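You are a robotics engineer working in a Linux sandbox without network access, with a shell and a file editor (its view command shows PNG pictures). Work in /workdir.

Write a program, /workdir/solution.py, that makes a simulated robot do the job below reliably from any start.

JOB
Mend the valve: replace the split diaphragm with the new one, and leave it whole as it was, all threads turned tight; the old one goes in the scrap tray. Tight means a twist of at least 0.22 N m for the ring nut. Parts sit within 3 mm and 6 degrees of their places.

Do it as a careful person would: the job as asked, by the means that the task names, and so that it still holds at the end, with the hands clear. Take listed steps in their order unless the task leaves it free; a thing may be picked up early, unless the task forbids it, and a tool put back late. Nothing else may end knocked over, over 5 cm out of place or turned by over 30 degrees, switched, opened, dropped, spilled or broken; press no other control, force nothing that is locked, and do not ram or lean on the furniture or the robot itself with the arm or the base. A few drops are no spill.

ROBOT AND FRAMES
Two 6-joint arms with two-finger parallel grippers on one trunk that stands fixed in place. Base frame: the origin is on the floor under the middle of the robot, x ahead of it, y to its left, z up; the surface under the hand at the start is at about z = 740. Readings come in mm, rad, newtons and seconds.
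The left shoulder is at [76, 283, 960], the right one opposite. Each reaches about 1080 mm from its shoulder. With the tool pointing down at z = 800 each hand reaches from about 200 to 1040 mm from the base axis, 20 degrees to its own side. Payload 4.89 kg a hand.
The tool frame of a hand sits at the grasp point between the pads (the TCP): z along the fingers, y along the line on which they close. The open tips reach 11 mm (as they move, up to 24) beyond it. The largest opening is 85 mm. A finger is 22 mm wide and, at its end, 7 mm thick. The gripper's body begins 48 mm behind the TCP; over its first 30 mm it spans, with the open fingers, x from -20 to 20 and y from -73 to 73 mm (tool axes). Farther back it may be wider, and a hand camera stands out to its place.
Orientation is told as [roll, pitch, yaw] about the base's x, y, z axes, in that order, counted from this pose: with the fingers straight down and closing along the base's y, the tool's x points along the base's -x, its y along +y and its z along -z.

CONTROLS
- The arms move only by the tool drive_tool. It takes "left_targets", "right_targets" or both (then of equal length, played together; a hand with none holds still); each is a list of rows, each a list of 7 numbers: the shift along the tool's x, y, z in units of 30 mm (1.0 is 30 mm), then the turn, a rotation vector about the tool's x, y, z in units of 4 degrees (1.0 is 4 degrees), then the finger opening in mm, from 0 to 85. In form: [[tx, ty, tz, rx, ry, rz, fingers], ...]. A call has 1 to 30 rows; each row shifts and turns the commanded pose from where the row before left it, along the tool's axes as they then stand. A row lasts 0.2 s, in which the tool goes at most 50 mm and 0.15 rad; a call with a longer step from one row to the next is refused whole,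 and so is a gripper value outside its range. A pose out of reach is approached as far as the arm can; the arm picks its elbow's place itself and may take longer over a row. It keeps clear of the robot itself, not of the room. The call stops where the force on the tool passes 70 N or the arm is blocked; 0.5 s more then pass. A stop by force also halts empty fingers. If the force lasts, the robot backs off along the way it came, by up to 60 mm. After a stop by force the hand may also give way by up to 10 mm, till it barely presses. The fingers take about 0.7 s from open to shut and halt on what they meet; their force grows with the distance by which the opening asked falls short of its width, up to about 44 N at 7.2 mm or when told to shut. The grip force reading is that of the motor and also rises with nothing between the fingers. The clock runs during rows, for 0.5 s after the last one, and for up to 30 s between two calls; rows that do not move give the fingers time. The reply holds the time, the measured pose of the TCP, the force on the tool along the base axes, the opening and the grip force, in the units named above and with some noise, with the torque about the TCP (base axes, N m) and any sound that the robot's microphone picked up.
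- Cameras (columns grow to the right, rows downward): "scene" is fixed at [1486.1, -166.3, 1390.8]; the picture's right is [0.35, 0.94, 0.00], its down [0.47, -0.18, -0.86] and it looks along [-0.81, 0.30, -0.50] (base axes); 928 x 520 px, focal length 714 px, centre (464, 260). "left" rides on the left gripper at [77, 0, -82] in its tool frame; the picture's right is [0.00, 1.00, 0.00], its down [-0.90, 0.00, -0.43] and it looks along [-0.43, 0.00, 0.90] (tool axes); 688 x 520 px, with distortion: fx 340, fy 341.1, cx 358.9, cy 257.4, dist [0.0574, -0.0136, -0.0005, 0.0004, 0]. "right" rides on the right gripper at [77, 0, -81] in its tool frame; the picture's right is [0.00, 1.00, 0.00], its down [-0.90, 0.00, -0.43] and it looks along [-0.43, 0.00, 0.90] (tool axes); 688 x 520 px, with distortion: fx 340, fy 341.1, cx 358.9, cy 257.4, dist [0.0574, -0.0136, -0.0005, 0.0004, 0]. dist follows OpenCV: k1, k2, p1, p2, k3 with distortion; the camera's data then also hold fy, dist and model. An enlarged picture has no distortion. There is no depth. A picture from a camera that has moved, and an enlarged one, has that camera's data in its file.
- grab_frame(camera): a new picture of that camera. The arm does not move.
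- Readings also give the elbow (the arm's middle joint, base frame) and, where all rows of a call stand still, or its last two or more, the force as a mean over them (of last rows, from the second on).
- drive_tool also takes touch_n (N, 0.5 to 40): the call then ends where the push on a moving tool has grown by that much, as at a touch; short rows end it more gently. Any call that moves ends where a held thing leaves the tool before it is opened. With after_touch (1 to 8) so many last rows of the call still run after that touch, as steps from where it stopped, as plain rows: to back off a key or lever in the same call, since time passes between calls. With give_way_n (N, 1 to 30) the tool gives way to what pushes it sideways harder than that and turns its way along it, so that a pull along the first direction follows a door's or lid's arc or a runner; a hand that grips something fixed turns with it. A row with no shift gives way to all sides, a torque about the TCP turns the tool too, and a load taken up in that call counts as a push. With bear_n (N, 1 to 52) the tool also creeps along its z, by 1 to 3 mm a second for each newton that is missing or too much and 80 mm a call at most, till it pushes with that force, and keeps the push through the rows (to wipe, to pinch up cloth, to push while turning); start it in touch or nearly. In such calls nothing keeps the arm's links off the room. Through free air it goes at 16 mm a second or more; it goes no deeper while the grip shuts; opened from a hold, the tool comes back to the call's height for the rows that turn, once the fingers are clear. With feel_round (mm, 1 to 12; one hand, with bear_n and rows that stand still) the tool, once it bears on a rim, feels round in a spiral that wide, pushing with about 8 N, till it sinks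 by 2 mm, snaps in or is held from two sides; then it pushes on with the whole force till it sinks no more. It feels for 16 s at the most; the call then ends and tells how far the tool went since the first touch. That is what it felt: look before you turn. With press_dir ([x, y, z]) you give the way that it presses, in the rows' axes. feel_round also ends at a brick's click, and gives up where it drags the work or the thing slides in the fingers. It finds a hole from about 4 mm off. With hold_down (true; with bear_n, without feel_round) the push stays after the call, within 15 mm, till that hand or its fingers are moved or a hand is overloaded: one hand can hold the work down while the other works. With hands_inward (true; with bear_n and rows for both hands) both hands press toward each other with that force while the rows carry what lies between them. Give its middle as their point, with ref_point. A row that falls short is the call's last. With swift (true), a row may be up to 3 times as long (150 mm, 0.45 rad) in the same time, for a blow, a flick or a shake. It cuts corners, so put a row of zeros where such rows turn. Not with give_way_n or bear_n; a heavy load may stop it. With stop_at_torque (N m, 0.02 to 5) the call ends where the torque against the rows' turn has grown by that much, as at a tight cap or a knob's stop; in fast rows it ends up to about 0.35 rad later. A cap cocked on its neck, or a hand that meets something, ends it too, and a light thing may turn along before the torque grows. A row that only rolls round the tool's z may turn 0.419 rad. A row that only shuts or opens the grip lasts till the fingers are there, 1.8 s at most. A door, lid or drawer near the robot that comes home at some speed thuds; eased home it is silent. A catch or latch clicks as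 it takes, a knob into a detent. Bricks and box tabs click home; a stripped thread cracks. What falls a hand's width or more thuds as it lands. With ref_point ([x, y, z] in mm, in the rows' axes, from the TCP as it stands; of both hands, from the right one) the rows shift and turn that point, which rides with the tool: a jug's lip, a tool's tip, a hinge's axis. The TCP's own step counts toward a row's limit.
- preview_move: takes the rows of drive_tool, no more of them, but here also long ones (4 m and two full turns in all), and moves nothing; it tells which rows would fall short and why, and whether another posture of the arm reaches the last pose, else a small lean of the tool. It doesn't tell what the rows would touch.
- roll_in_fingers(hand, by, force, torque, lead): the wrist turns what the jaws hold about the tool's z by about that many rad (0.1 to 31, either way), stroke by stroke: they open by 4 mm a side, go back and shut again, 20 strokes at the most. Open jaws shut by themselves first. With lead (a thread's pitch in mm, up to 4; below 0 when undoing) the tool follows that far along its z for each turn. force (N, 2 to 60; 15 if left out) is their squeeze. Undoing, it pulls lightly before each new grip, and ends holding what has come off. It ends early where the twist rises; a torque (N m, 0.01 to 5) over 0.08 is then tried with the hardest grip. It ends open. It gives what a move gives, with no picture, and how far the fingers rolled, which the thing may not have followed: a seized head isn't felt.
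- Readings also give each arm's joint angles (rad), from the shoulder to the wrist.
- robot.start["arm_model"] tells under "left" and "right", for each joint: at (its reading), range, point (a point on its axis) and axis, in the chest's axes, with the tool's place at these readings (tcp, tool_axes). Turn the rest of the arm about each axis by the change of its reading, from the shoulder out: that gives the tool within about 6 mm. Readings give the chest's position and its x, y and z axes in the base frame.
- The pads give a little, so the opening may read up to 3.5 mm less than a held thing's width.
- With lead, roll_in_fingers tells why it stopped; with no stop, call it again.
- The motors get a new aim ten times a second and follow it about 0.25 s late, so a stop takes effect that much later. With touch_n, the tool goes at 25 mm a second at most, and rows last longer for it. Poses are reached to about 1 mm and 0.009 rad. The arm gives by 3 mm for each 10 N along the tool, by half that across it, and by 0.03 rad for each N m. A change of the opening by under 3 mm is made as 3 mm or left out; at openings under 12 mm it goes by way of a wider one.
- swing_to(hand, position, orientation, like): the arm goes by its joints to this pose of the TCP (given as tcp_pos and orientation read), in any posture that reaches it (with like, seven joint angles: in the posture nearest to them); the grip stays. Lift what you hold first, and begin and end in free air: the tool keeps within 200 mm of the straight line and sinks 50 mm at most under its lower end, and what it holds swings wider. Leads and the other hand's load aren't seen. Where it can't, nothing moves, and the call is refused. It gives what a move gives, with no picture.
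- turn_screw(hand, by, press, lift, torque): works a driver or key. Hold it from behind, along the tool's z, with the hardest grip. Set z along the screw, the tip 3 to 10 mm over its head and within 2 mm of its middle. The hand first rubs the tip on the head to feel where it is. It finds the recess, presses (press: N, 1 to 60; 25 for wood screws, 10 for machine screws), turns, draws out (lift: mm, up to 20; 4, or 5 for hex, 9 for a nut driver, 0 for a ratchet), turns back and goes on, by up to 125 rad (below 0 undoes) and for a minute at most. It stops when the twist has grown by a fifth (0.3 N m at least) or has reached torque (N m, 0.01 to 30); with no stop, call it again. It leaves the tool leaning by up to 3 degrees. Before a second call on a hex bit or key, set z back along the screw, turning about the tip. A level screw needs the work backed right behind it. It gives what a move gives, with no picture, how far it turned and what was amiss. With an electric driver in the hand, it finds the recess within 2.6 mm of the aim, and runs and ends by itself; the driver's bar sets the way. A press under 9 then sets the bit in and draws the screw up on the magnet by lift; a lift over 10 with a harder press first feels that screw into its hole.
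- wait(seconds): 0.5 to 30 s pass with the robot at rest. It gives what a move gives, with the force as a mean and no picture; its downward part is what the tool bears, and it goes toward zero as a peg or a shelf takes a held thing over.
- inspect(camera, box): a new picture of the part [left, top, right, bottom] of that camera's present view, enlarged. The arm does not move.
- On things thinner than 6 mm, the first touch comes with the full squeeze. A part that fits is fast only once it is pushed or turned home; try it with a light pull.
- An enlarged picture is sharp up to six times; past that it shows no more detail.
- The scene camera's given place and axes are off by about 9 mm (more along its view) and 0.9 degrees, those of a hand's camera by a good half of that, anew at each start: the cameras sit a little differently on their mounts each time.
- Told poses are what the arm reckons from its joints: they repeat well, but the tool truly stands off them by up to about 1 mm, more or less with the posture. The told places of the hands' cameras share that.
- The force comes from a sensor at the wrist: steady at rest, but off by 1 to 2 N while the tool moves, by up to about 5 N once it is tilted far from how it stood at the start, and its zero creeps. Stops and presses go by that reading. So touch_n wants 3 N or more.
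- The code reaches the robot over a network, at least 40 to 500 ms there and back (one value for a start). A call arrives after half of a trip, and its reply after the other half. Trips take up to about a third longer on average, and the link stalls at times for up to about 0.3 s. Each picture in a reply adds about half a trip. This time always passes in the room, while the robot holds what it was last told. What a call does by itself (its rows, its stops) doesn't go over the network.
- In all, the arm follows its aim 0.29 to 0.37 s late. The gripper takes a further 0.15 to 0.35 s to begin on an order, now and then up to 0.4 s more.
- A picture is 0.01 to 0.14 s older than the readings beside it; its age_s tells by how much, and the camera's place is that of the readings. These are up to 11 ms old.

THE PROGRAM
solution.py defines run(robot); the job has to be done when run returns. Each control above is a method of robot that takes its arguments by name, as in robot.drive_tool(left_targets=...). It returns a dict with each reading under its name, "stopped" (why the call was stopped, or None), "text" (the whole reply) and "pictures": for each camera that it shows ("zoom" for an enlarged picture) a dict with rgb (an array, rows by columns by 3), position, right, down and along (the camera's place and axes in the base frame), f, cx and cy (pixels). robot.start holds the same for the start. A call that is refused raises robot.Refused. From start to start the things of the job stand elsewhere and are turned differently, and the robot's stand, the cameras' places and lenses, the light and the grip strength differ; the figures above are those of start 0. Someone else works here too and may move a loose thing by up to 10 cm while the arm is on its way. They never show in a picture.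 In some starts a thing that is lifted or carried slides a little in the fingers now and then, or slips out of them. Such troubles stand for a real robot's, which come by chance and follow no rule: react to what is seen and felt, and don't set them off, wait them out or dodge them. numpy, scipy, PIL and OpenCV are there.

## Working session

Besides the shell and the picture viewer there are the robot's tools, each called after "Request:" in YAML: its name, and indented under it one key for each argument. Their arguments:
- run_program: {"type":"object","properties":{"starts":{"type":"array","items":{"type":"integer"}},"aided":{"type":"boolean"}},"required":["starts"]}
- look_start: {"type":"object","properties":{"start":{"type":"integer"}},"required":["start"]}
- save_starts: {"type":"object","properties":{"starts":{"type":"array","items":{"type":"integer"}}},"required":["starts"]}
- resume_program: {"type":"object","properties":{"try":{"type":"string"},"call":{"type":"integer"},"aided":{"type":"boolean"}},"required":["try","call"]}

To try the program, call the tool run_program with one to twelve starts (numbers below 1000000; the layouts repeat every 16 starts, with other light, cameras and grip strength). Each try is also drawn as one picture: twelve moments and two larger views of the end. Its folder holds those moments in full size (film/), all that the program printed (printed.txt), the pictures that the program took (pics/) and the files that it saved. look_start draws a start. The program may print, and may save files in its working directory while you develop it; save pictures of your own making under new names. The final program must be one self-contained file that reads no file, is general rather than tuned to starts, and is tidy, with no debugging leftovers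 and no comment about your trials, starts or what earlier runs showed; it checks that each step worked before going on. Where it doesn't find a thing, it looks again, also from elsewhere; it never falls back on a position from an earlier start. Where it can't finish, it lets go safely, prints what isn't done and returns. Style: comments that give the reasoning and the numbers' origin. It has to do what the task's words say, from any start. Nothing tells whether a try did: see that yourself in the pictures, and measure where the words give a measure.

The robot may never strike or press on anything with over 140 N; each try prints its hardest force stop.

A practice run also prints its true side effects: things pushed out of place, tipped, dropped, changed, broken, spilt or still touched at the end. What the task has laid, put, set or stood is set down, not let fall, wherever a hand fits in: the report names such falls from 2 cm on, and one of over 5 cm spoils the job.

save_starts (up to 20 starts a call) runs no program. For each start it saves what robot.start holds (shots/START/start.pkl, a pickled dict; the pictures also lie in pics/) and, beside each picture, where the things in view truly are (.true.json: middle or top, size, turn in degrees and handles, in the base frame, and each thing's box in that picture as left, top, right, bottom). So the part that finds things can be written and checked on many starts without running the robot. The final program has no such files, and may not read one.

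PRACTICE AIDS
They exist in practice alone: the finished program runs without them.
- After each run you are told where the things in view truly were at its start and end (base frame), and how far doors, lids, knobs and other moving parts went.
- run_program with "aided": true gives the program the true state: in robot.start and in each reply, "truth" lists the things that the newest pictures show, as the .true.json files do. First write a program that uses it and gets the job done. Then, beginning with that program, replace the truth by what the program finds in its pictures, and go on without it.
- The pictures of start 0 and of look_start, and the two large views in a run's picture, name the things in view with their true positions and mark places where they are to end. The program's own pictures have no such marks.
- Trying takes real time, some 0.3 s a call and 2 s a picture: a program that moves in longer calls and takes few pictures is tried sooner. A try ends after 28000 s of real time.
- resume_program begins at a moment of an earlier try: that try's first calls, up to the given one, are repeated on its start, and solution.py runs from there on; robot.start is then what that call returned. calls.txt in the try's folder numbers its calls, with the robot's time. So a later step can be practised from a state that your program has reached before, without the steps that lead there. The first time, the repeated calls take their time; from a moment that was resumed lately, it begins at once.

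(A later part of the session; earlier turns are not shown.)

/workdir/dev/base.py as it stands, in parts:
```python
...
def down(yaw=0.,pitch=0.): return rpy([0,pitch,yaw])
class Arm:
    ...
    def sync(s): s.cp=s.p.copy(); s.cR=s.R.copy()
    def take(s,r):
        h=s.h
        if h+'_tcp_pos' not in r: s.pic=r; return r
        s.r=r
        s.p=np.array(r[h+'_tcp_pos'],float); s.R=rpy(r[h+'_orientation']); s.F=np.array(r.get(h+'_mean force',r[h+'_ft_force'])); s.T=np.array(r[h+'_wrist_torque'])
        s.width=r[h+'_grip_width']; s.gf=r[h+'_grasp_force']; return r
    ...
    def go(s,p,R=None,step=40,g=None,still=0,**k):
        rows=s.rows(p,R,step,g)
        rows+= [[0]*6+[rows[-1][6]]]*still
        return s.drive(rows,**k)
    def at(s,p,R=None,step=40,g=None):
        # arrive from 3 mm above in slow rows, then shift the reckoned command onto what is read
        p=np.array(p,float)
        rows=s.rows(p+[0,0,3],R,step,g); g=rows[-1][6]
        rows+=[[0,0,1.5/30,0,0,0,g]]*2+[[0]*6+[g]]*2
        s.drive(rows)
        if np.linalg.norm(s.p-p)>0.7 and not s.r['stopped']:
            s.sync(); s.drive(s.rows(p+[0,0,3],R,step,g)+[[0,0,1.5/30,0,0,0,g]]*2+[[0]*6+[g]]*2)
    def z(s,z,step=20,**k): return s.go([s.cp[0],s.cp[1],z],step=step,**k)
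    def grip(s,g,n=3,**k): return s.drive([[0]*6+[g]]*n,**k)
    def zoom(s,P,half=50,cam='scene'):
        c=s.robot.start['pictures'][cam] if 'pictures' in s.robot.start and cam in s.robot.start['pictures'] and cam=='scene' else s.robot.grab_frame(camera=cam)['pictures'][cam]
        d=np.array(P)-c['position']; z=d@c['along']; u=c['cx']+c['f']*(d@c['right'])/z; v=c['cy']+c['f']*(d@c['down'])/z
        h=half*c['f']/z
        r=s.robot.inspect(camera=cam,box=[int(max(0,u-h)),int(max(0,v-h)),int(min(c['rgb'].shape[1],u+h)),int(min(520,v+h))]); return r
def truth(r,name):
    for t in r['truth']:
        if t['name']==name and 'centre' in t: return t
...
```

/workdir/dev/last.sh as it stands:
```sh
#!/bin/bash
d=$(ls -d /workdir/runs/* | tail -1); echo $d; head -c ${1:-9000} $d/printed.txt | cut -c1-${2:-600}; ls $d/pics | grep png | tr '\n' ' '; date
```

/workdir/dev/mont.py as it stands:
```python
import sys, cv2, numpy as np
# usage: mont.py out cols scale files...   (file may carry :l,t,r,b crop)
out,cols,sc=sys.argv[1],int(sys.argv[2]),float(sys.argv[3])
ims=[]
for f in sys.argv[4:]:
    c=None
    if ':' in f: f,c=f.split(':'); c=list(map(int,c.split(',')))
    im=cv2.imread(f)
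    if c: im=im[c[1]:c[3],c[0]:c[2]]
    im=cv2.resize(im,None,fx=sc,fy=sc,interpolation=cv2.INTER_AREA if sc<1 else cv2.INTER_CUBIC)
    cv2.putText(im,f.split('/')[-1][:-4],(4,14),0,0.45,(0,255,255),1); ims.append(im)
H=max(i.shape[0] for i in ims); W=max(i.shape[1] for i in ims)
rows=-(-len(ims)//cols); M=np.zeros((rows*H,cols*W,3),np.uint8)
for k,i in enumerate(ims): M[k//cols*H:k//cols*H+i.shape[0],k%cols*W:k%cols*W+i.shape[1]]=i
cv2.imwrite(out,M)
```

Request:
run_program:
  starts: [1,3,5,6]
  aided: true

```text
start 1: the program ran to its end; ended at 486 s after 166 calls; force stops 0; side effects: none; picture: runs/011_start1/film.png
truly, at the start (base frame, mm): new diaphragm middle [774.0, 30.0, 754.0], turned 36.0 degrees; solenoid coil middle [900.0, 130.0, 823.0], turned 0.0 degrees; ring nut middle [900.0, 130.0, 795.0], turned 0.0 degrees; retaining cap middle [900.0, 130.0, 848.0], turned 0.0 degrees; scrap tray top [671.0, 138.0, 744.0], turned -31.0 degrees; leaflet middle [778.0, 407.0, 873.0], turned 3.0 degrees; scrap tray middle [671.0, 138.0, 751.0], turned -31.0 degrees
truly, at the end (base frame, mm): solenoid coil middle [901.0, 130.0, 823.0], turned 0.0 degrees; ring nut middle [900.0, 130.0, 795.0], turned -7.0 degrees; retaining cap middle [900.0, 129.0, 848.0], turned 0.0 degrees; split diaphragm middle [671.0, 139.0, 757.0], turned 0.0 degrees; scrap tray middle [671.0, 137.0, 751.0], turned -31.0 degrees; leaflet middle [778.0, 407.0, 873.0], turned 3.0 degrees
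retaining cap grip t=14 rel=[ -0.6   0.5 -19. ] w=28.1 F=[ 0.06 -0.2   0.33]
solenoid coil grip t=34 rel=[ -0.9  -0.3 -19.2] w=37.4 F=[ 0.2  -0.71  0.13]
ring nut grip t=56 rel=[ -0.3   0.3 -13.5] w=52.9 F=[-0.02  0.06  1.9 ]
   it has come off its thread and is still held
ring nut grip t=163 rel=[ -0.4   0.2 -15.3] w=52.9 F=[ 0.2 -0.3 -0.1]
guide tube grip t=187 rel=[  0.2   0.4 -21.3] w=20.9 F=[0.14 0.11 0.83]
plunger grip t=207 rel=[  0.2  -0.1 -18.9] w=13.7 F=[ 0.08 -0.2   0.85]
   SLIDE plunger pull t=208 d=[ 0.   0.  -5.6] tilt=1 w=13.7 p=[899.8 130.1 846.5]
split diaphragm grip t=228 rel=[ -0.8  -0.2 -22. ] w=11.5 F=[ 0.02 -0.08  0.45]
new diaphragm grip t=249 rel=[  0.1   0.  -21.7] w=11.5 F=[0.29 0.12 0.66]
   in new diaphragm short by 0.3 []
plunger grip t=274 rel=[ -0.3   0.5 -18.3] w=13.7 F=[0.13 0.17 0.59]
   in plunger short by 4.2 []
guide tube grip t=299 rel=[  0.4  -0.5 -22. ] w=20.9 F=[0.44 0.09 0.79]
   in guide tube short by -0.2 []
ring nut grip t=328 rel=[  0.    0.2 -12.9] w=52.9 F=[0.1  0.07 0.41]
   in ring nut short by 6.5 []
   the twist at the wrist rose to the torque asked for {'name': 'ring nut', 'centre': [900.0, 130.0, 795.0], 'size': [53.0, 53.0, 19.0], 'yaw': -7.0, 'tilt': 0, 'foot_top_z': [786.0, 805.0]}
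solenoid coil grip t=447 rel=[  0.3  -0.3 -19.2] w=37.4 F=[ 0.19 -0.18  0.64]
   in solenoid coil short by 0.1 []
retaining cap grip t=471 rel=[  0.3  -0.1 -18.5] w=28.1 F=[ 0.54 -0.19  0.49]
   in retaining cap short by 0.4 ['heard: snap']
end 486.1

start 3: the program ran to its end; ended at 479 s after 151 calls; force stops 0; side effects: none; picture: runs/011_start3/film.png
truly, at the start (base frame, mm): new diaphragm middle [643.0, 191.0, 754.0], turned 145.0 degrees; solenoid coil middle [850.0, 180.0, 823.0], turned 0.0 degrees; ring nut middle [850.0, 180.0, 795.0], turned 0.0 degrees; retaining cap middle [850.0, 180.0, 848.0], turned 0.0 degrees; scrap tray top [550.0, 74.0, 744.0], turned -35.0 degrees; leaflet middle [728.0, 418.0, 873.0], turned -2.0 degrees; scrap tray middle [550.0, 74.0, 751.0], turned -35.0 degrees
truly, at the end (base frame, mm): guide tube middle [850.0, 179.0, 821.0], turned 0.0 degrees; solenoid coil middle [850.0, 179.0, 823.0], turned -1.0 degrees; ring nut middle [850.0, 180.0, 795.0], turned -175.0 degrees; retaining cap middle [860.0, 122.0, 754.0], turned 0.0 degrees; split diaphragm middle [550.0, 73.0, 757.0], turned 0.0 degrees; scrap tray top [550.0, 74.0, 744.0], turned -35.0 degrees; scrap tray middle [550.0, 74.0, 751.0], turned -35.0 degrees; leaflet middle [728.0, 418.0, 873.0], turned -2.0 degrees
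retaining cap grip t=15 rel=[ -0.1  -0.3 -18.4] w=28.1 F=[ 0.03 -0.7   0.47]
   SLIDE retaining cap lower t=21 d=[0.2 0.7 0.4] tilt=2 w=28.1 p=[849.9 105.6 786. ]
   SLIDE retaining cap touch t=22 d=[-0.5  0.3 -0.1] tilt=3 w=28.1 p=[849.4 105.3 784.1]
solenoid coil grip t=34 rel=[ -0.2  -0.6 -18.8] w=37.6 F=[0.12 0.39 0.2 ]
ring nut grip t=55 rel=[  0.1  -0.3 -13.5] w=52.8 F=[ 0.28 -0.58  0.52]
   it has come off its thread and is still held
ring nut grip t=157 rel=[ -1.   -0.3 -14.2] w=52.8 F=[ 0.3 -0.2 -0.4]
   SLIDE ring nut pull t=159 d=[0.1 0.1 0.3] tilt=2 w=52.8 p=[850.9 180.2 826.9]
   SLIDE ring nut up t=161 d=[-0.1  0.1 -0.5] tilt=2 w=52.8 p=[851.  180.1 881.4]
guide tube grip t=181 rel=[ -0.4  -0.6 -22.1] w=20.8 F=[-0.11  0.44  0.83]
plunger grip t=203 rel=[  0.4  -0.7 -18.3] w=13.7 F=[ 0.01 -0.2   0.59]
split diaphragm grip t=223 rel=[  0.4  -1.  -21.7] w=12.0 F=[-0.13  0.14  0.91]
   SLIDE split diaphragm pull t=225 d=[0.4 0.2 0.4] tilt=2 w=12.0 p=[849.2 179.8 829.3]
   SLIDE split diaphragm up t=226 d=[0.3 0.  0. ] tilt=2 w=12.0 p=[848.9 179.8 859.3]
   SLIDE split diaphragm carry t=230 d=[-0.2  1.1 -2.5] tilt=0 w=11.5 p=[549.1  72.7 858.8]
new diaphragm grip t=247 rel=[ -0.1  -0.9 -21.9] w=12.0 F=[0.3  0.41 0.67]
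   in new diaphragm short by 0.6 []
plunger grip t=272 rel=[  0.   -0.4 -19. ] w=13.7 F=[0.09 0.2  0.82]
   in plunger short by -0.4 []
guide tube grip t=297 rel=[  0.4  -0.6 -22.2] w=20.8 F=[0.19 0.48 0.33]
   in guide tube short by 4.9 []
ring nut grip t=324 rel=[  0.6   0.1 -12.4] w=52.8 F=[0.03 0.26 0.41]
   SLIDE ring nut in t=341 d=[ 1.1 -1.1 -0.9] tilt=1 w=52.8 p=[850.3 180.  819.3]
   in ring nut short by 10.8 []
   the twist at the wrist rose to the torque asked for {'name': 'ring nut', 'centre': [850.0, 180.0, 795.0], 'size': [53.0, 53.0, 19.0], 'yaw': -175.0, 'tilt': 0, 'foot_top_z': [786.0, 805.0]}
solenoid coil grip t=458 rel=[  0.   -0.3 -19.2] w=37.6 F=[-0.04  0.39  0.87]
   in solenoid coil short by 0.3 []
   MOVED retaining cap [850. 110.] {'name': 'retaining cap', 'centre': [860.0, 122.0, 754.0], 'size': [28.0, 28.0, 14.0], 'yaw': 0.0, 'tilt': 90, 'foot_top_z': [734.0, 774.0]}
   fallen {'name': 'retaining cap', 'centre': [860.0, 122.0, 754.0], 'size': [28.0, 28.0, 14.0], 'yaw': 0.0, 'tilt': 90, 'foot_top_z': [734.0, 774.0]}
end 478.9

start 5: the program ran to its end; ended at 517 s after 163 calls; force stops 0; side effects: none; picture: runs/011_start5/film.png
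truly, at the start (base frame, mm): new diaphragm middle [787.0, 41.0, 754.0], turned -38.0 degrees; solenoid coil middle [900.0, 130.0, 823.0], turned 0.0 degrees; ring nut middle [900.0, 130.0, 795.0], turned 0.0 degrees; retaining cap middle [900.0, 130.0, 848.0], turned 0.0 degrees; scrap tray top [646.0, 101.0, 744.0], turned 106.0 degrees; scrap tray middle [646.0, 101.0, 751.0], turned 106.0 degrees; leaflet middle [916.0, 437.0, 873.0], turned 5.0 degrees
truly, at the end (base frame, mm): guide tube middle [901.0, 130.0, 821.0], turned 0.0 degrees; solenoid coil middle [901.0, 130.0, 823.0], turned 0.0 degrees; ring nut middle [900.0, 130.0, 795.0], turned -9.0 degrees; retaining cap middle [901.0, 130.0, 848.0], turned 0.0 degrees; split diaphragm middle [646.0, 100.0, 757.0], turned 0.0 degrees; scrap tray top [646.0, 101.0, 744.0], turned 106.0 degrees; scrap tray middle [646.0, 101.0, 751.0], turned 106.0 degrees; leaflet middle [916.0, 437.0, 873.0], turned 5.0 degrees
retaining cap grip t=14 rel=[ -0.1   0.  -18.8] w=28.1 F=[ 0.6  -0.15 -0.15]
solenoid coil grip t=35 rel=[ -0.1   0.1 -19. ] w=37.5 F=[ 0.74  0.59 -0.07]
ring nut grip t=57 rel=[  0.    0.1 -14. ] w=52.9 F=[ 0.18 -0.53  0.47]
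   it has come off its thread and is still held
ring nut grip t=161 rel=[ -0.2  -0.1 -14.1] w=52.9 F=[ 0.9 -0.3 -0.8]
   SLIDE ring nut pull t=162 d=[ 0.4 -0.2 -0.4] tilt=2 w=52.9 p=[899.8 130.3 827.5]
   SLIDE ring nut up t=164 d=[-0.7  0.1 -0.3] tilt=2 w=52.9 p=[899.5 130.2 881.8]
guide tube grip t=188 rel=[  0.4  -0.1 -21.8] w=20.8 F=[ 1.04 -0.66 -0.02]
plunger grip t=212 rel=[ -0.4  -0.1 -19.1] w=13.5 F=[ 0.5  -0.57 -0.15]
split diaphragm grip t=237 rel=[ -0.1  -0.7 -21.7] w=11.6 F=[0.91 0.   0.54]
   SLIDE split diaphragm pull t=239 d=[0.2 0.1 0.4] tilt=2 w=11.6 p=[899.9 129.6 829.3]
   SLIDE split diaphragm up t=240 d=[ 0.  -0.1 -0.3] tilt=2 w=11.6 p=[899.9 129.7 859.6]
   SLIDE split diaphragm carry t=243 d=[ 0.   0.3 -0.5] tilt=2 w=11.6 p=[645.9 100.4 859.1]
   SLIDE split diaphragm lower t=245 d=[0.3 0.  0.8] tilt=2 w=11.6 p=[645.6 100.4 793.3]
new diaphragm grip t=261 rel=[  0.   -0.4 -21.8] w=11.6 F=[0.7  0.23 0.51]
   in new diaphragm short by 0.0 []
plunger grip t=289 rel=[ -0.2  -0.6 -19.6] w=13.5 F=[ 0.9  -0.12 -0.22]
   in plunger short by 0.5 []
guide tube grip t=315 rel=[  0.   -0.4 -22.5] w=20.8 F=[ 0.53 -0.53 -0.34]
   in guide tube short by 1.0 []
ring nut grip t=346 rel=[ -0.2   0.1 -12.7] w=52.9 F=[ 0.8  -0.45  0.06]
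   in ring nut short by 6.3 []
   the twist at the wrist rose to the torque asked for {'name': 'ring nut', 'centre': [900.0, 130.0, 795.0], 'size': [53.0, 53.0, 19.0], 'yaw': -9.0, 'tilt': 0, 'foot_top_z': [786.0, 805.0]}
solenoid coil grip t=471 rel=[  0.3  -0.5 -19.3] w=37.5 F=[ 1.09 -0.64  0.36]
   in solenoid coil short by 0.2 []
retaining cap grip t=500 rel=[ -0.2  -0.4 -17.7] w=28.1 F=[ 0.85 -0.64 -0.26]
   in retaining cap short by -0.6 ['heard: snap']
end 516.5

start 6: the program ran to its end; ended at 539 s after 175 calls; force stops 0; side effects: none; picture: runs/011_start6/film.png
truly, at the start (base frame, mm): new diaphragm middle [689.0, 137.0, 754.0], turned 13.0 degrees; solenoid coil middle [900.0, 130.0, 823.0], turned 0.0 degrees; ring nut middle [900.0, 130.0, 795.0], turned 0.0 degrees; retaining cap middle [900.0, 130.0, 848.0], turned 0.0 degrees; scrap tray top [679.0, 9.0, 744.0], turned 106.0 degrees; leaflet middle [797.0, 386.0, 873.0], turned 21.0 degrees; scrap tray middle [679.0, 9.0, 751.0], turned 106.0 degrees
truly, at the end (base frame, mm): guide tube middle [900.0, 130.0, 821.0], turned -6.0 degrees; solenoid coil middle [900.0, 129.0, 823.0], turned 0.0 degrees; ring nut middle [900.0, 130.0, 795.0], turned -9.0 degrees; retaining cap middle [900.0, 130.0, 848.0], turned 2.0 degrees; split diaphragm middle [679.0, 9.0, 757.0], turned 0.0 degrees; scrap tray top [679.0, 9.0, 744.0], turned 106.0 degrees; leaflet middle [797.0, 386.0, 873.0], turned 21.0 degrees; scrap tray middle [679.0, 9.0, 751.0], turned 106.0 degrees
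retaining cap grip t=15 rel=[  0.3   0.4 -19.1] w=28.0 F=[-0.2   2.09  0.31]
solenoid coil grip t=38 rel=[  0.    0.3 -18.3] w=37.5 F=[-0.58  0.48  0.01]
ring nut grip t=60 rel=[  0.5   0.1 -14.1] w=52.9 F=[-0.01 -0.15 -0.13]
   it has come off its thread and is still held
ring nut grip t=172 rel=[ -0.2   0.6 -14.5] w=52.9 F=[-0.1  0.2 -1. ]
guide tube grip t=198 rel=[ -0.7   0.  -21.8] w=20.7 F=[-0.32  0.   -0.29]
plunger grip t=220 rel=[  0.1   0.1 -18.5] w=13.7 F=[-0.74  0.11 -0.51]
   SLIDE plunger carry t=226 d=[ -0.6  -0.6 -10.1] tilt=2 w=13.7 p=[620.5 130.5 855.6]
   SLIDE plunger lower t=228 d=[ 0.6 -0.2  0.8] tilt=2 w=13.7 p=[620.9 130.7 785.8]
   SLIDE plunger touch t=230 d=[-0.1  0.1 -0.8] tilt=2 w=13.7 p=[621.  130.6 782.6]
split diaphragm grip t=244 rel=[  0.    0.1 -21.7] w=11.5 F=[-0.32  0.09  0.71]
   SLIDE split diaphragm pull t=245 d=[ 0.3  0.1 -0.5] tilt=2 w=11.5 p=[899.7 129.8 829.2]
   SLIDE split diaphragm up t=247 d=[ 0.1 -0.5  0. ] tilt=2 w=11.5 p=[899.6 130.3 859.2]
   SLIDE split diaphragm carry t=250 d=[-0.2  0.4  0.6] tilt=2 w=11.5 p=[678.8   8.9 859.6]
new diaphragm grip t=269 rel=[  0.3   0.2 -21.9] w=11.5 F=[-0.09  0.46  0.27]
   in new diaphragm short by 0.0 []
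plunger grip t=296 rel=[  0.2   0.  -19.3] w=13.7 F=[ 0.61 -0.04  0.  ]
   in plunger short by 0.4 []
guide tube grip t=322 rel=[ -0.1   0.6 -22.4] w=20.7 F=[0.31 0.21 0.17]
   SLIDE guide tube in t=337 d=[ 0.5 -0.5 -1.9] tilt=0 w=20.7 p=[899.6 129.9 845.3]
   in guide tube short by 2.3 []
ring nut grip t=350 rel=[  0.3  -0.1 -12.1] w=52.9 F=[ 0.09  0.51 -0.48]
   in ring nut short by 5.3 []
   the twist at the wrist rose to the torque asked for {'name': 'ring nut', 'centre': [900.0, 130.0, 795.0], 'size': [53.0, 53.0, 19.0], 'yaw': -9.0, 'tilt': 0, 'foot_top_z': [786.0, 805.0]}
solenoid coil grip t=472 rel=[  0.1  -0.1 -19.4] w=37.5 F=[0.14 0.01 0.13]
   in solenoid coil short by 0.3 []
retaining cap grip t=499 rel=[  0.1  -0.3 -18.1] w=28.0 F=[-0.26 -0.33 -0.04]
   SLIDE retaining cap up t=503 d=[ -0.1   1.  -78.5] tilt=0 w=0.0 p=[860.   50.3 843.6]
   LOST retaining cap up t=503 p=[860.   50.3 843.6] stopped in row 7 (le
     now {'name': 'retaining cap', 'centre': [860.0, 51.0, 747.0], 'size': [28.0, 28.0, 14.0], 'yaw': 1.0, 'tilt': 0, 'foot_top_z': [740.0, 754.0]}
retaining cap grip t=521 rel=[  0.7   0.5 -18.6] w=28.0 F=[ 0.17 -0.5  -0.12]
   in retaining cap short by -0.2 ['heard: snap']
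end 539.0
```

```bash
cd /workdir; for d in $(ls -d runs/* | tail -4); do echo $d; grep -E "SLIDE|LOST|MOVED|now|fallen|Error|end" $d/printed.txt | cut -c1-220 | head -20; done
```

```text
runs/011_start1
   SLIDE plunger pull t=208 d=[ 0.   0.  -5.6] tilt=1 w=13.7 p=[899.8 130.1 846.5]
end 486.1
runs/011_start3
   SLIDE retaining cap lower t=21 d=[0.2 0.7 0.4] tilt=2 w=28.1 p=[849.9 105.6 786. ]
   SLIDE retaining cap touch t=22 d=[-0.5  0.3 -0.1] tilt=3 w=28.1 p=[849.4 105.3 784.1]
   SLIDE ring nut pull t=159 d=[0.1 0.1 0.3] tilt=2 w=52.8 p=[850.9 180.2 826.9]
   SLIDE ring nut up t=161 d=[-0.1  0.1 -0.5] tilt=2 w=52.8 p=[851.  180.1 881.4]
   SLIDE split diaphragm pull t=225 d=[0.4 0.2 0.4] tilt=2 w=12.0 p=[849.2 179.8 829.3]
   SLIDE split diaphragm up t=226 d=[0.3 0.  0. ] tilt=2 w=12.0 p=[848.9 179.8 859.3]
   SLIDE split diaphragm carry t=230 d=[-0.2  1.1 -2.5] tilt=0 w=11.5 p=[549.1  72.7 858.8]
   SLIDE ring nut in t=341 d=[ 1.1 -1.1 -0.9] tilt=1 w=52.8 p=[850.3 180.  819.3]
   MOVED retaining cap [850. 110.] {'name': 'retaining cap', 'centre': [860.0, 122.0, 754.0], 'size': [28.0, 28.0, 14.0], 'yaw': 0.0, 'tilt': 90, 'foot_top_z': [734.0, 774.0]}
   fallen {'name': 'retaining cap', 'centre': [860.0, 122.0, 754.0], 'size': [28.0, 28.0, 14.0], 'yaw': 0.0, 'tilt': 90, 'foot_top_z': [734.0, 774.0]}
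end 478.9
runs/011_start5
   SLIDE ring nut pull t=162 d=[ 0.4 -0.2 -0.4] tilt=2 w=52.9 p=[899.8 130.3 827.5]
   SLIDE ring nut up t=164 d=[-0.7  0.1 -0.3] tilt=2 w=52.9 p=[899.5 130.2 881.8]
   SLIDE split diaphragm pull t=239 d=[0.2 0.1 0.4] tilt=2 w=11.6 p=[899.9 129.6 829.3]
   SLIDE split diaphragm up t=240 d=[ 0.  -0.1 -0.3] tilt=2 w=11.6 p=[899.9 129.7 859.6]
   SLIDE split diaphragm carry t=243 d=[ 0.   0.3 -0.5] tilt=2 w=11.6 p=[645.9 100.4 859.1]
   SLIDE split diaphragm lower t=245 d=[0.3 0.  0.8] tilt=2 w=11.6 p=[645.6 100.4 793.3]
end 516.5
runs/011_start6
   SLIDE plunger carry t=226 d=[ -0.6  -0.6 -10.1] tilt=2 w=13.7 p=[620.5 130.5 855.6]
   SLIDE plunger lower t=228 d=[ 0.6 -0.2  0.8] tilt=2 w=13.7 p=[620.9 130.7 785.8]
   SLIDE plunger touch t=230 d=[-0.1  0.1 -0.8] tilt=2 w=13.7 p=[621.  130.6 782.6]
   SLIDE split diaphragm pull t=245 d=[ 0.3  0.1 -0.5] tilt=2 w=11.5 p=[899.7 129.8 829.2]
   SLIDE split diaphragm up t=247 d=[ 0.1 -0.5  0. ] tilt=2 w=11.5 p=[899.6 130.3 859.2]
   SLIDE split diaphragm carry t=250 d=[-0.2  0.4  0.6] tilt=2 w=11.5 p=[678.8   8.9 859.6]
   SLIDE guide tube in t=337 d=[ 0.5 -0.5 -1.9] tilt=0 w=20.7 p=[899.6 129.9 845.3]
   SLIDE retaining cap up t=503 d=[ -0.1   1.  -78.5] tilt=0 w=0.0 p=[860.   50.3 843.6]
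   LOST retaining cap up t=503 p=[860.   50.3 843.6] stopped in row 7 (le
     now {'name': 'retaining cap', 'centre': [860.0, 51.0, 747.0], 'size': [28.0, 28.0, 14.0], 'yaw': 1.0, 'tilt': 0, 'foot_top_z': [740.0, 754.0]}
end 539.0
```

```bash
cd /workdir
cat > dev/e1.py <<'E'
P={'retaining cap':(841,866.5,28,14,12),'solenoid coil':(805,842,38,36,46),'ring nut':(786,808.5,53,19,65),'guide tube':(792,843,21,58,46),'plunger':(808,841,14,28,8),'split diaphragm':(788,823.5,14,27,28)}
def run(robot):
    a=Arm(robot); b=Arm(robot,'right'); b.go([450,-450,1050])
    V=np.array([900.,130.])
    spots=[(700,-60),(620,-40),(780,200),(860,-10),(700,60),(760,90)]
    a.go([750,130,1000],down()); a.go([*V,900],down(),step=30)
    C=np.array([800,0,1000.])
    for name,spot in zip(P,spots):
        foot,zg,w,h,lift=P[name]
        if 'cap' in name or 'nut' in name:
            for dy in (-2,-1,1,2):
                a.at([V[0],V[1]+dy,zg],down(),g=w+14); p0=a.p.copy(); a.grip(0); a.grip(0); print(name,dy,p0,a.p,a.F,a.T,a.width); a.grip(w+14)
        a.at([*V,zg],down(),g=w+14); a.grip(0)
        if 'nut' in name:
            for k in range(4):
                a.take(robot.roll_in_fingers(hand='left',by=-31,force=30,lead=-2)); a.sync(); a.open=0
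                if a.r['stopped']: break
        a.z(920,step=10); a.go(a.cp,down())
        for pitch in (-30.9,-90):
            R=down(np.radians(-35.9),np.radians(pitch))
            a.go(C,R,still=2); a.zoom(C+R[:,2]*(zg-foot-h/2),40)
            if 'cap' in name and pitch>-40: a.zoom(C-R[:,2]*60,130)
        if 'cap' in name:
            a.go(C,down(np.radians(-35.9),np.radians(-30.9)))
            R=down(np.radians(-35.9),np.radians(-30.9))@Rot.from_rotvec([0,0,np.pi/2]).as_matrix()
            a.go(C,R,still=2); a.zoom(C-R[:,2]*60,130)
        a.go([800,0,950],down()); a.go([*spot,900],down()); a.z(zg-foot+755); a.go([*spot,zg-foot+733],step=1.5,touch_n=3); a.grip(w+14); a.z(900); a.go([*V,900],down())
    a.go(C,down(np.radians(-35.9),np.radians(-30.9)),g=85,still=4); a.zoom(C-a.R[:,2]*60,130)
    a.zoom([*V,770],90)
E
cat dev/base.py dev/e1.py > solution.py
```

```text
(no output)
```

Request:
run_program:
  starts: [11]

```text
start 11: the program ran to its end; ended at 363 s after 142 calls; force stops 0; side effects: none; picture: runs/012_start11/film.png
truly, at the start (base frame, mm): new diaphragm middle [800.0, -6.0, 754.0], turned -92.0 degrees; solenoid coil middle [900.0, 130.0, 823.0], turned 0.0 degrees; ring nut middle [900.0, 130.0, 795.0], turned 0.0 degrees; retaining cap middle [900.0, 130.0, 848.0], turned 0.0 degrees; scrap tray top [608.0, 153.0, 744.0], turned -27.0 degrees; scrap tray middle [608.0, 153.0, 751.0], turned -27.0 degrees; leaflet middle [794.0, 409.0, 873.0], turned 4.0 degrees
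truly, at the end (base frame, mm): new diaphragm middle [800.0, -6.0, 754.0], turned -92.0 degrees; plunger middle [761.0, 89.0, 774.0], turned -4.0 degrees; guide tube middle [700.0, 60.0, 769.0], turned -5.0 degrees; solenoid coil middle [620.0, -41.0, 758.0], turned 0.0 degrees; ring nut middle [782.0, 199.0, 750.0], turned 7.0 degrees; retaining cap middle [700.0, -61.0, 747.0], turned 0.0 degrees; split diaphragm middle [761.0, 89.0, 753.0], turned 0.0 degrees; scrap tray top [608.0, 153.0, 744.0], turned -27.0 degrees; scrap tray middle [608.0, 153.0, 751.0], turned -27.0 degrees; leaflet middle [794.0, 409.0, 873.0], turned 4.0 degrees
retaining cap -2 [900.4 128.2 866.2] [900.3 129.8 866.6] [-0.22  4.41  1.02] [0.   0.12 0.01] 28.1
retaining cap -1 [899.7 129.2 867.1] [899.7 130.  867. ] [0.06 3.33 0.92] [-0.06  0.09  0.  ] 28.1
retaining cap 1 [900.4 130.8 866.9] [900.4 130.2 867.3] [ 0.8  -2.84  0.61] [-0.02  0.1   0.03] 28.1
retaining cap 2 [900.2 131.8 866.9] [900.1 130.3 867.4] [ 0.77 -3.42  0.95] [-0.19 -0.06 -0.01] 28.1
ring nut -2 [899.7 127.9 809.3] [899.9 130.  810.2] [-4.41  6.82  2.19] [ 0.08 -0.19 -0.09] 52.9
ring nut -1 [900.8 129.9 808.3] [900.7 130.3 808.6] [2.51 2.96 0.84] [-0.26 -0.01 -0.03] 52.9
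ring nut 1 [899.8 130.6 808.8] [899.8 130.1 809.2] [-2.43 -2.26  2.39] [-0.39  0.13  0.05] 52.9
ring nut 2 [899.5 131.8 808.8] [899.4 129.9 809.6] [-0.6  -4.5   1.64] [-0.16  0.19  0.16] 52.9
```

```bash
cd /workdir; dev/last.sh 10 250
```

```text
/workdir/runs/012_start11
retaining 
000_left.png 000_right.png 000_scene.png 034_zoom.png 035_zoom.png 038_zoom.png 042_zoom.png 061_zoom.png 063_zoom.png 107_zoom.png 110_zoom.png 125_zoom.png 128_zoom.png 143_zoom.png 145_zoom.png 160_zoom.png 162_zoom.png 172_zoom.png 173_zoom.png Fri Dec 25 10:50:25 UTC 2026
```

```bash
cd /workdir; d=runs/012_start11/pics; python3 dev/mont.py my/m.png 4 0.8 $(for n in 034 038 061 063 107 110 125 128 143 145 160 162; do echo $d/${n}_zoom.png:204,0,724,520; done); python3 dev/mont.py my/m2.png 3 1 $(for n in 035 042 172; do echo $d/${n}_zoom.png:204,0,724,520; done)
```

```text
(no output)
```

View /workdir/my/m.png

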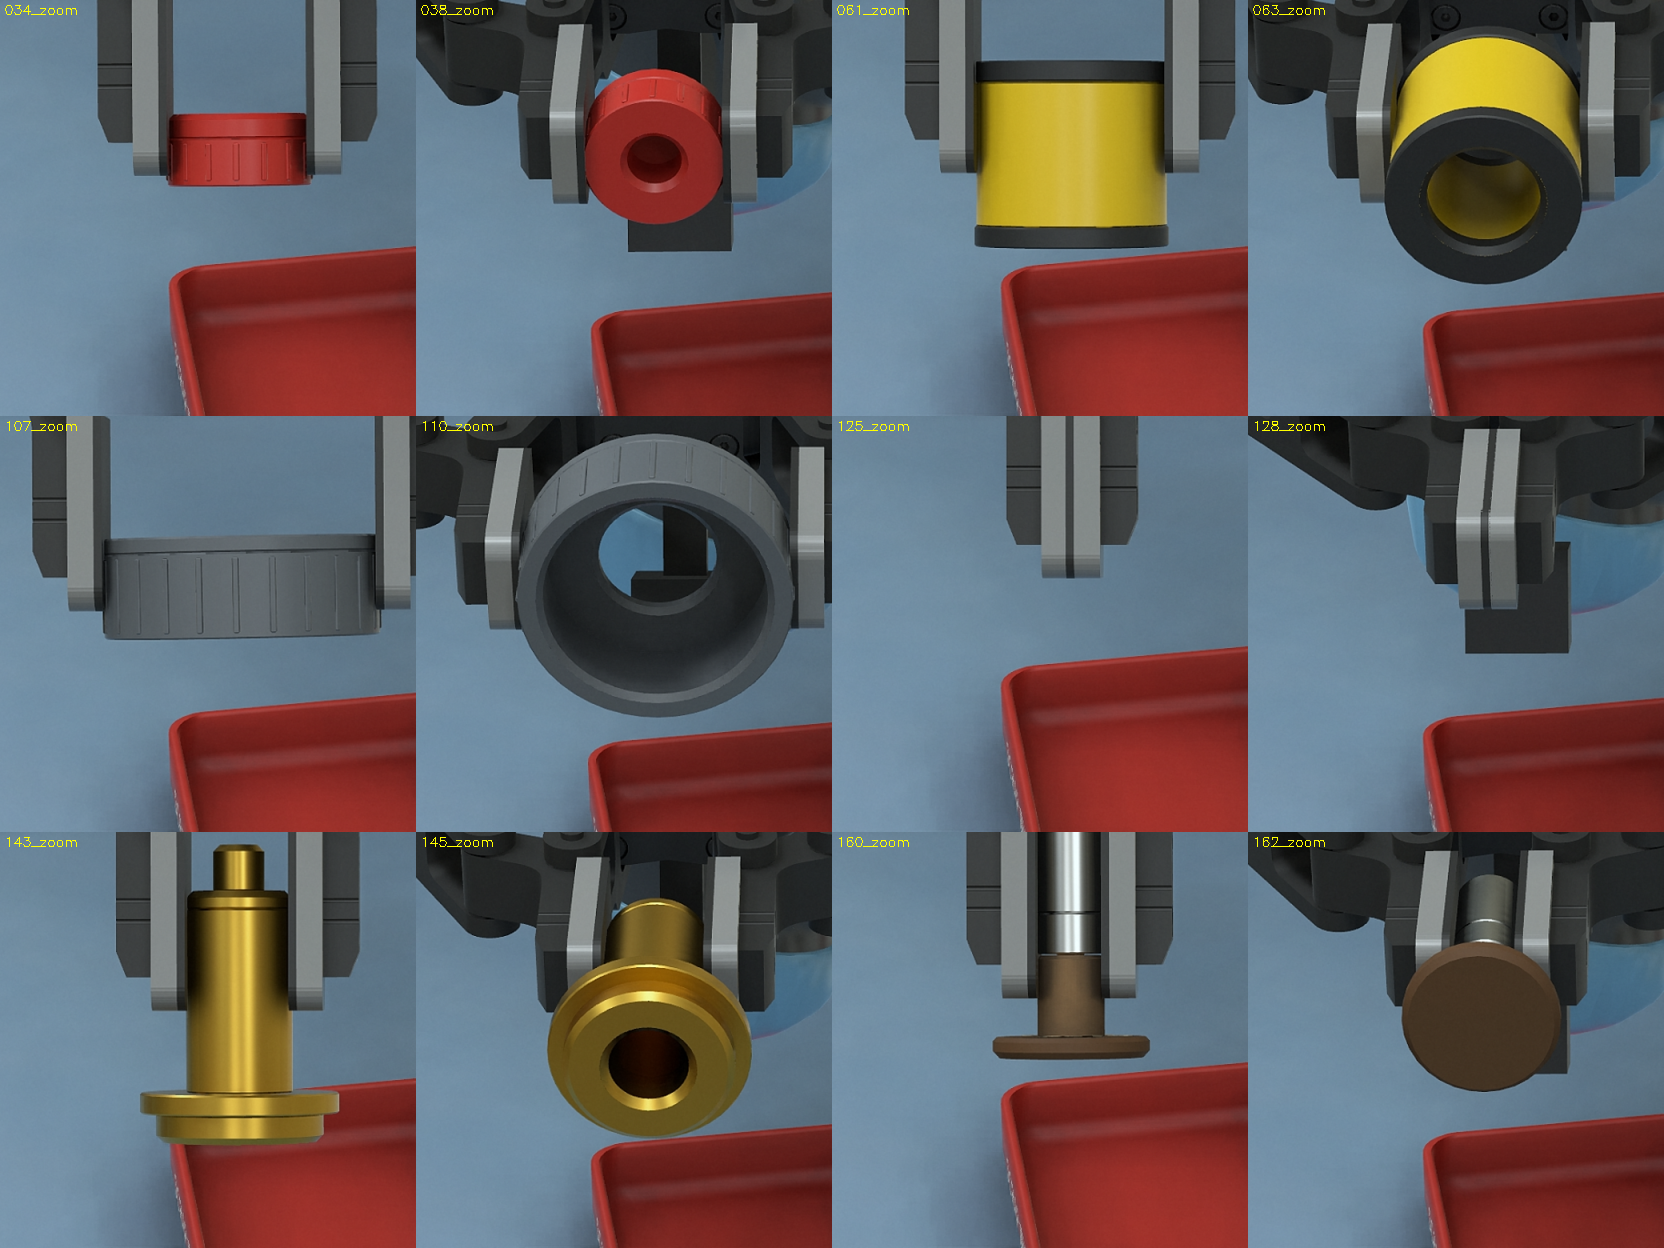

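View /workdir/my/m2.png

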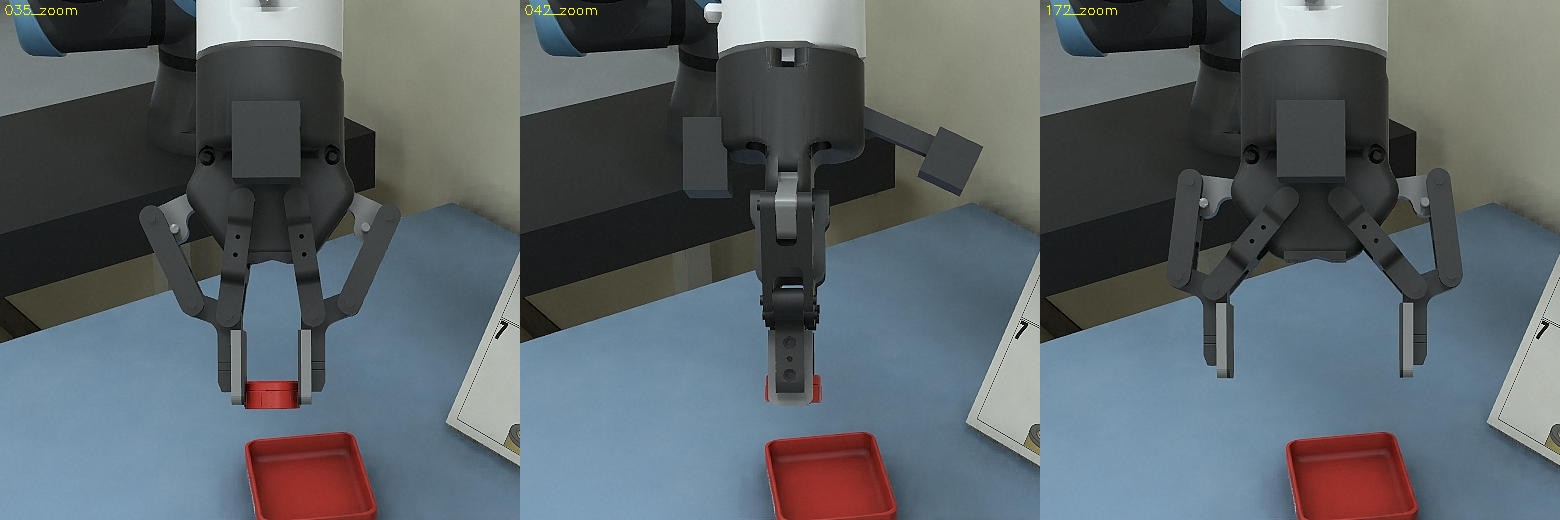

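```bash
cd /workdir
cat > dev/e3.py <<'E'
P={'retaining cap':(841,866.5,28,14,12),'solenoid coil':(805,842,38,36,46),'ring nut':(786,808.5,53,19,65),'guide tube':(792,843,21,58,46),'plunger':(808,841,14,28,8),'split diaphragm':(788,823.5,14,27,28),'new diaphragm':(788,823.5,14,27,11)}
def run(robot):
    a=Arm(robot); b=Arm(robot,'right'); b.go([450,-450,1050])
    T={t['name']:t for t in robot.start['truth'] if 'centre' in t}
    rng=np.random.default_rng(int(robot.start['left_tcp_pos'][0]*10))
    V=np.array(T['retaining cap']['centre'][:2]); data=[]
    c=robot.start['pictures']['left']; mp=a.R.T@(c['position']-a.p); mR=a.R.T@np.array([c['right'],c['down'],c['along']]).T
    def snap(tag,name,P=None,half=45,cam='left'):
        if P is None: r=robot.grab_frame(camera=cam); pic=r['pictures'][cam]
        else:
            d=(a.R@mR).T@(np.array(P)-a.p-a.R@mp); u=c['cx']+c['f']*d[0]/d[2]; v=c['cy']+c['f']*d[1]/d[2]; h=half*c['f']/d[2]
            r=robot.inspect(camera='left',box=[int(max(0,u-h)),int(max(0,v-h)),int(min(688,u+h)),int(min(520,v+h))]); pic=r['pictures']['zoom']
        data.append(dict(tag=tag,name=name,pic=pic,truth=r['truth'],p=a.p.copy(),R=a.R.copy(),w=a.width)); return r
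    a.go([V[0]-130,V[1]-30,1050],down()); a.go([V[0]-60,V[1],960],down(),step=30,still=2)
    snap('over',None)
    for dx,dy,z,yaw in [(0,0,890,0),(0,0,945,0),(-50,-50,900,0),(0,0,890,90),(-30,-40,920,90),(0,0,890,150),(0,0,890,-80)]:
        a.go([*V,900],down(np.radians(yaw/2))) if abs(yaw-np.degrees(a.r['left_orientation'][2]))>170 else None
        a.go([V[0]+dx,V[1]+dy,z],down(np.radians(yaw)),still=2); snap('cal',None,[*V,835],45)
    a.go([*V,890],down(),g=0,still=4); a.go([*V,870],step=1.5,touch_n=3); a.grip(0); print('touch',a.p,a.F); data.append(dict(tag='touch',p=a.p.copy(),F=a.F.copy())); a.z(900)
    spots=[(650,-20),(800,-20),(720,60),(640,180),(760,160),(560,40),(V[0]-20,V[1]-90)]
    for name,spot in zip(P,spots):
        foot,zg,w,h,lift=P[name]; xy=V
        if 'new' in name:
            xy=np.array(truth(robot.grab_frame(camera='scene'),name)['centre'][:2]); zg+=740-foot; foot=740
        a.go([*xy,920],down(),g=w+20); a.z(zg+45,still=2); snap('hover',name,[*xy,foot+h/2],h/2+22)
        a.at([*xy,zg],down()); a.grip(0); snap('grip',name,[*xy,foot+h/2],h/2+22)
        if 'nut' in name:
            for k in range(4):
                a.take(robot.roll_in_fingers(hand='left',by=-31,force=30,lead=-2)); a.sync(); a.open=0
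                if a.r['stopped']: break
        a.z(zg+lift+15,step=10); a.go(a.cp,down(),still=2); snap('held',name,a.p-[0,0,zg-foot-h/2],h/2+22)
        a.z(920); a.go([*spot,920]); R=down(np.radians(rng.uniform(60,120)),np.radians(rng.uniform(35,80)))
        a.go([*spot,850],R); a.z(rng.uniform(805,850)); a.grip(85); a.z(920); a.go([*spot,960],down(),still=5)
        r=snap('survey',name); t=truth(r,name)
        if t is None: t=truth(snap('scene',name,cam='scene'),name)
        print(name,t)
        if t is None: continue
        Q=np.array(t['centre'])
        if np.hypot(Q[0]-60,Q[1]-420)>900 or Q[1]>V[1]+90: continue
        for yaw in (0,110,-110):
            if yaw<0: a.go(a.cp,down())
            a.go([Q[0],Q[1],885],down(np.radians(yaw)),still=2); snap('close',name,Q,h/2+25)
        a.go([Q[0],Q[1],920],down())
    a.go([V[0]-100,V[1]-60,1000],down(),still=2); snap('survey',None); snap('scene',None,cam='scene')
    pickle.dump(dict(start=robot.start,data=data),open('data.pkl','wb'))
E
cat dev/base.py dev/e3.py > solution.py
```

```text
(no output)
```

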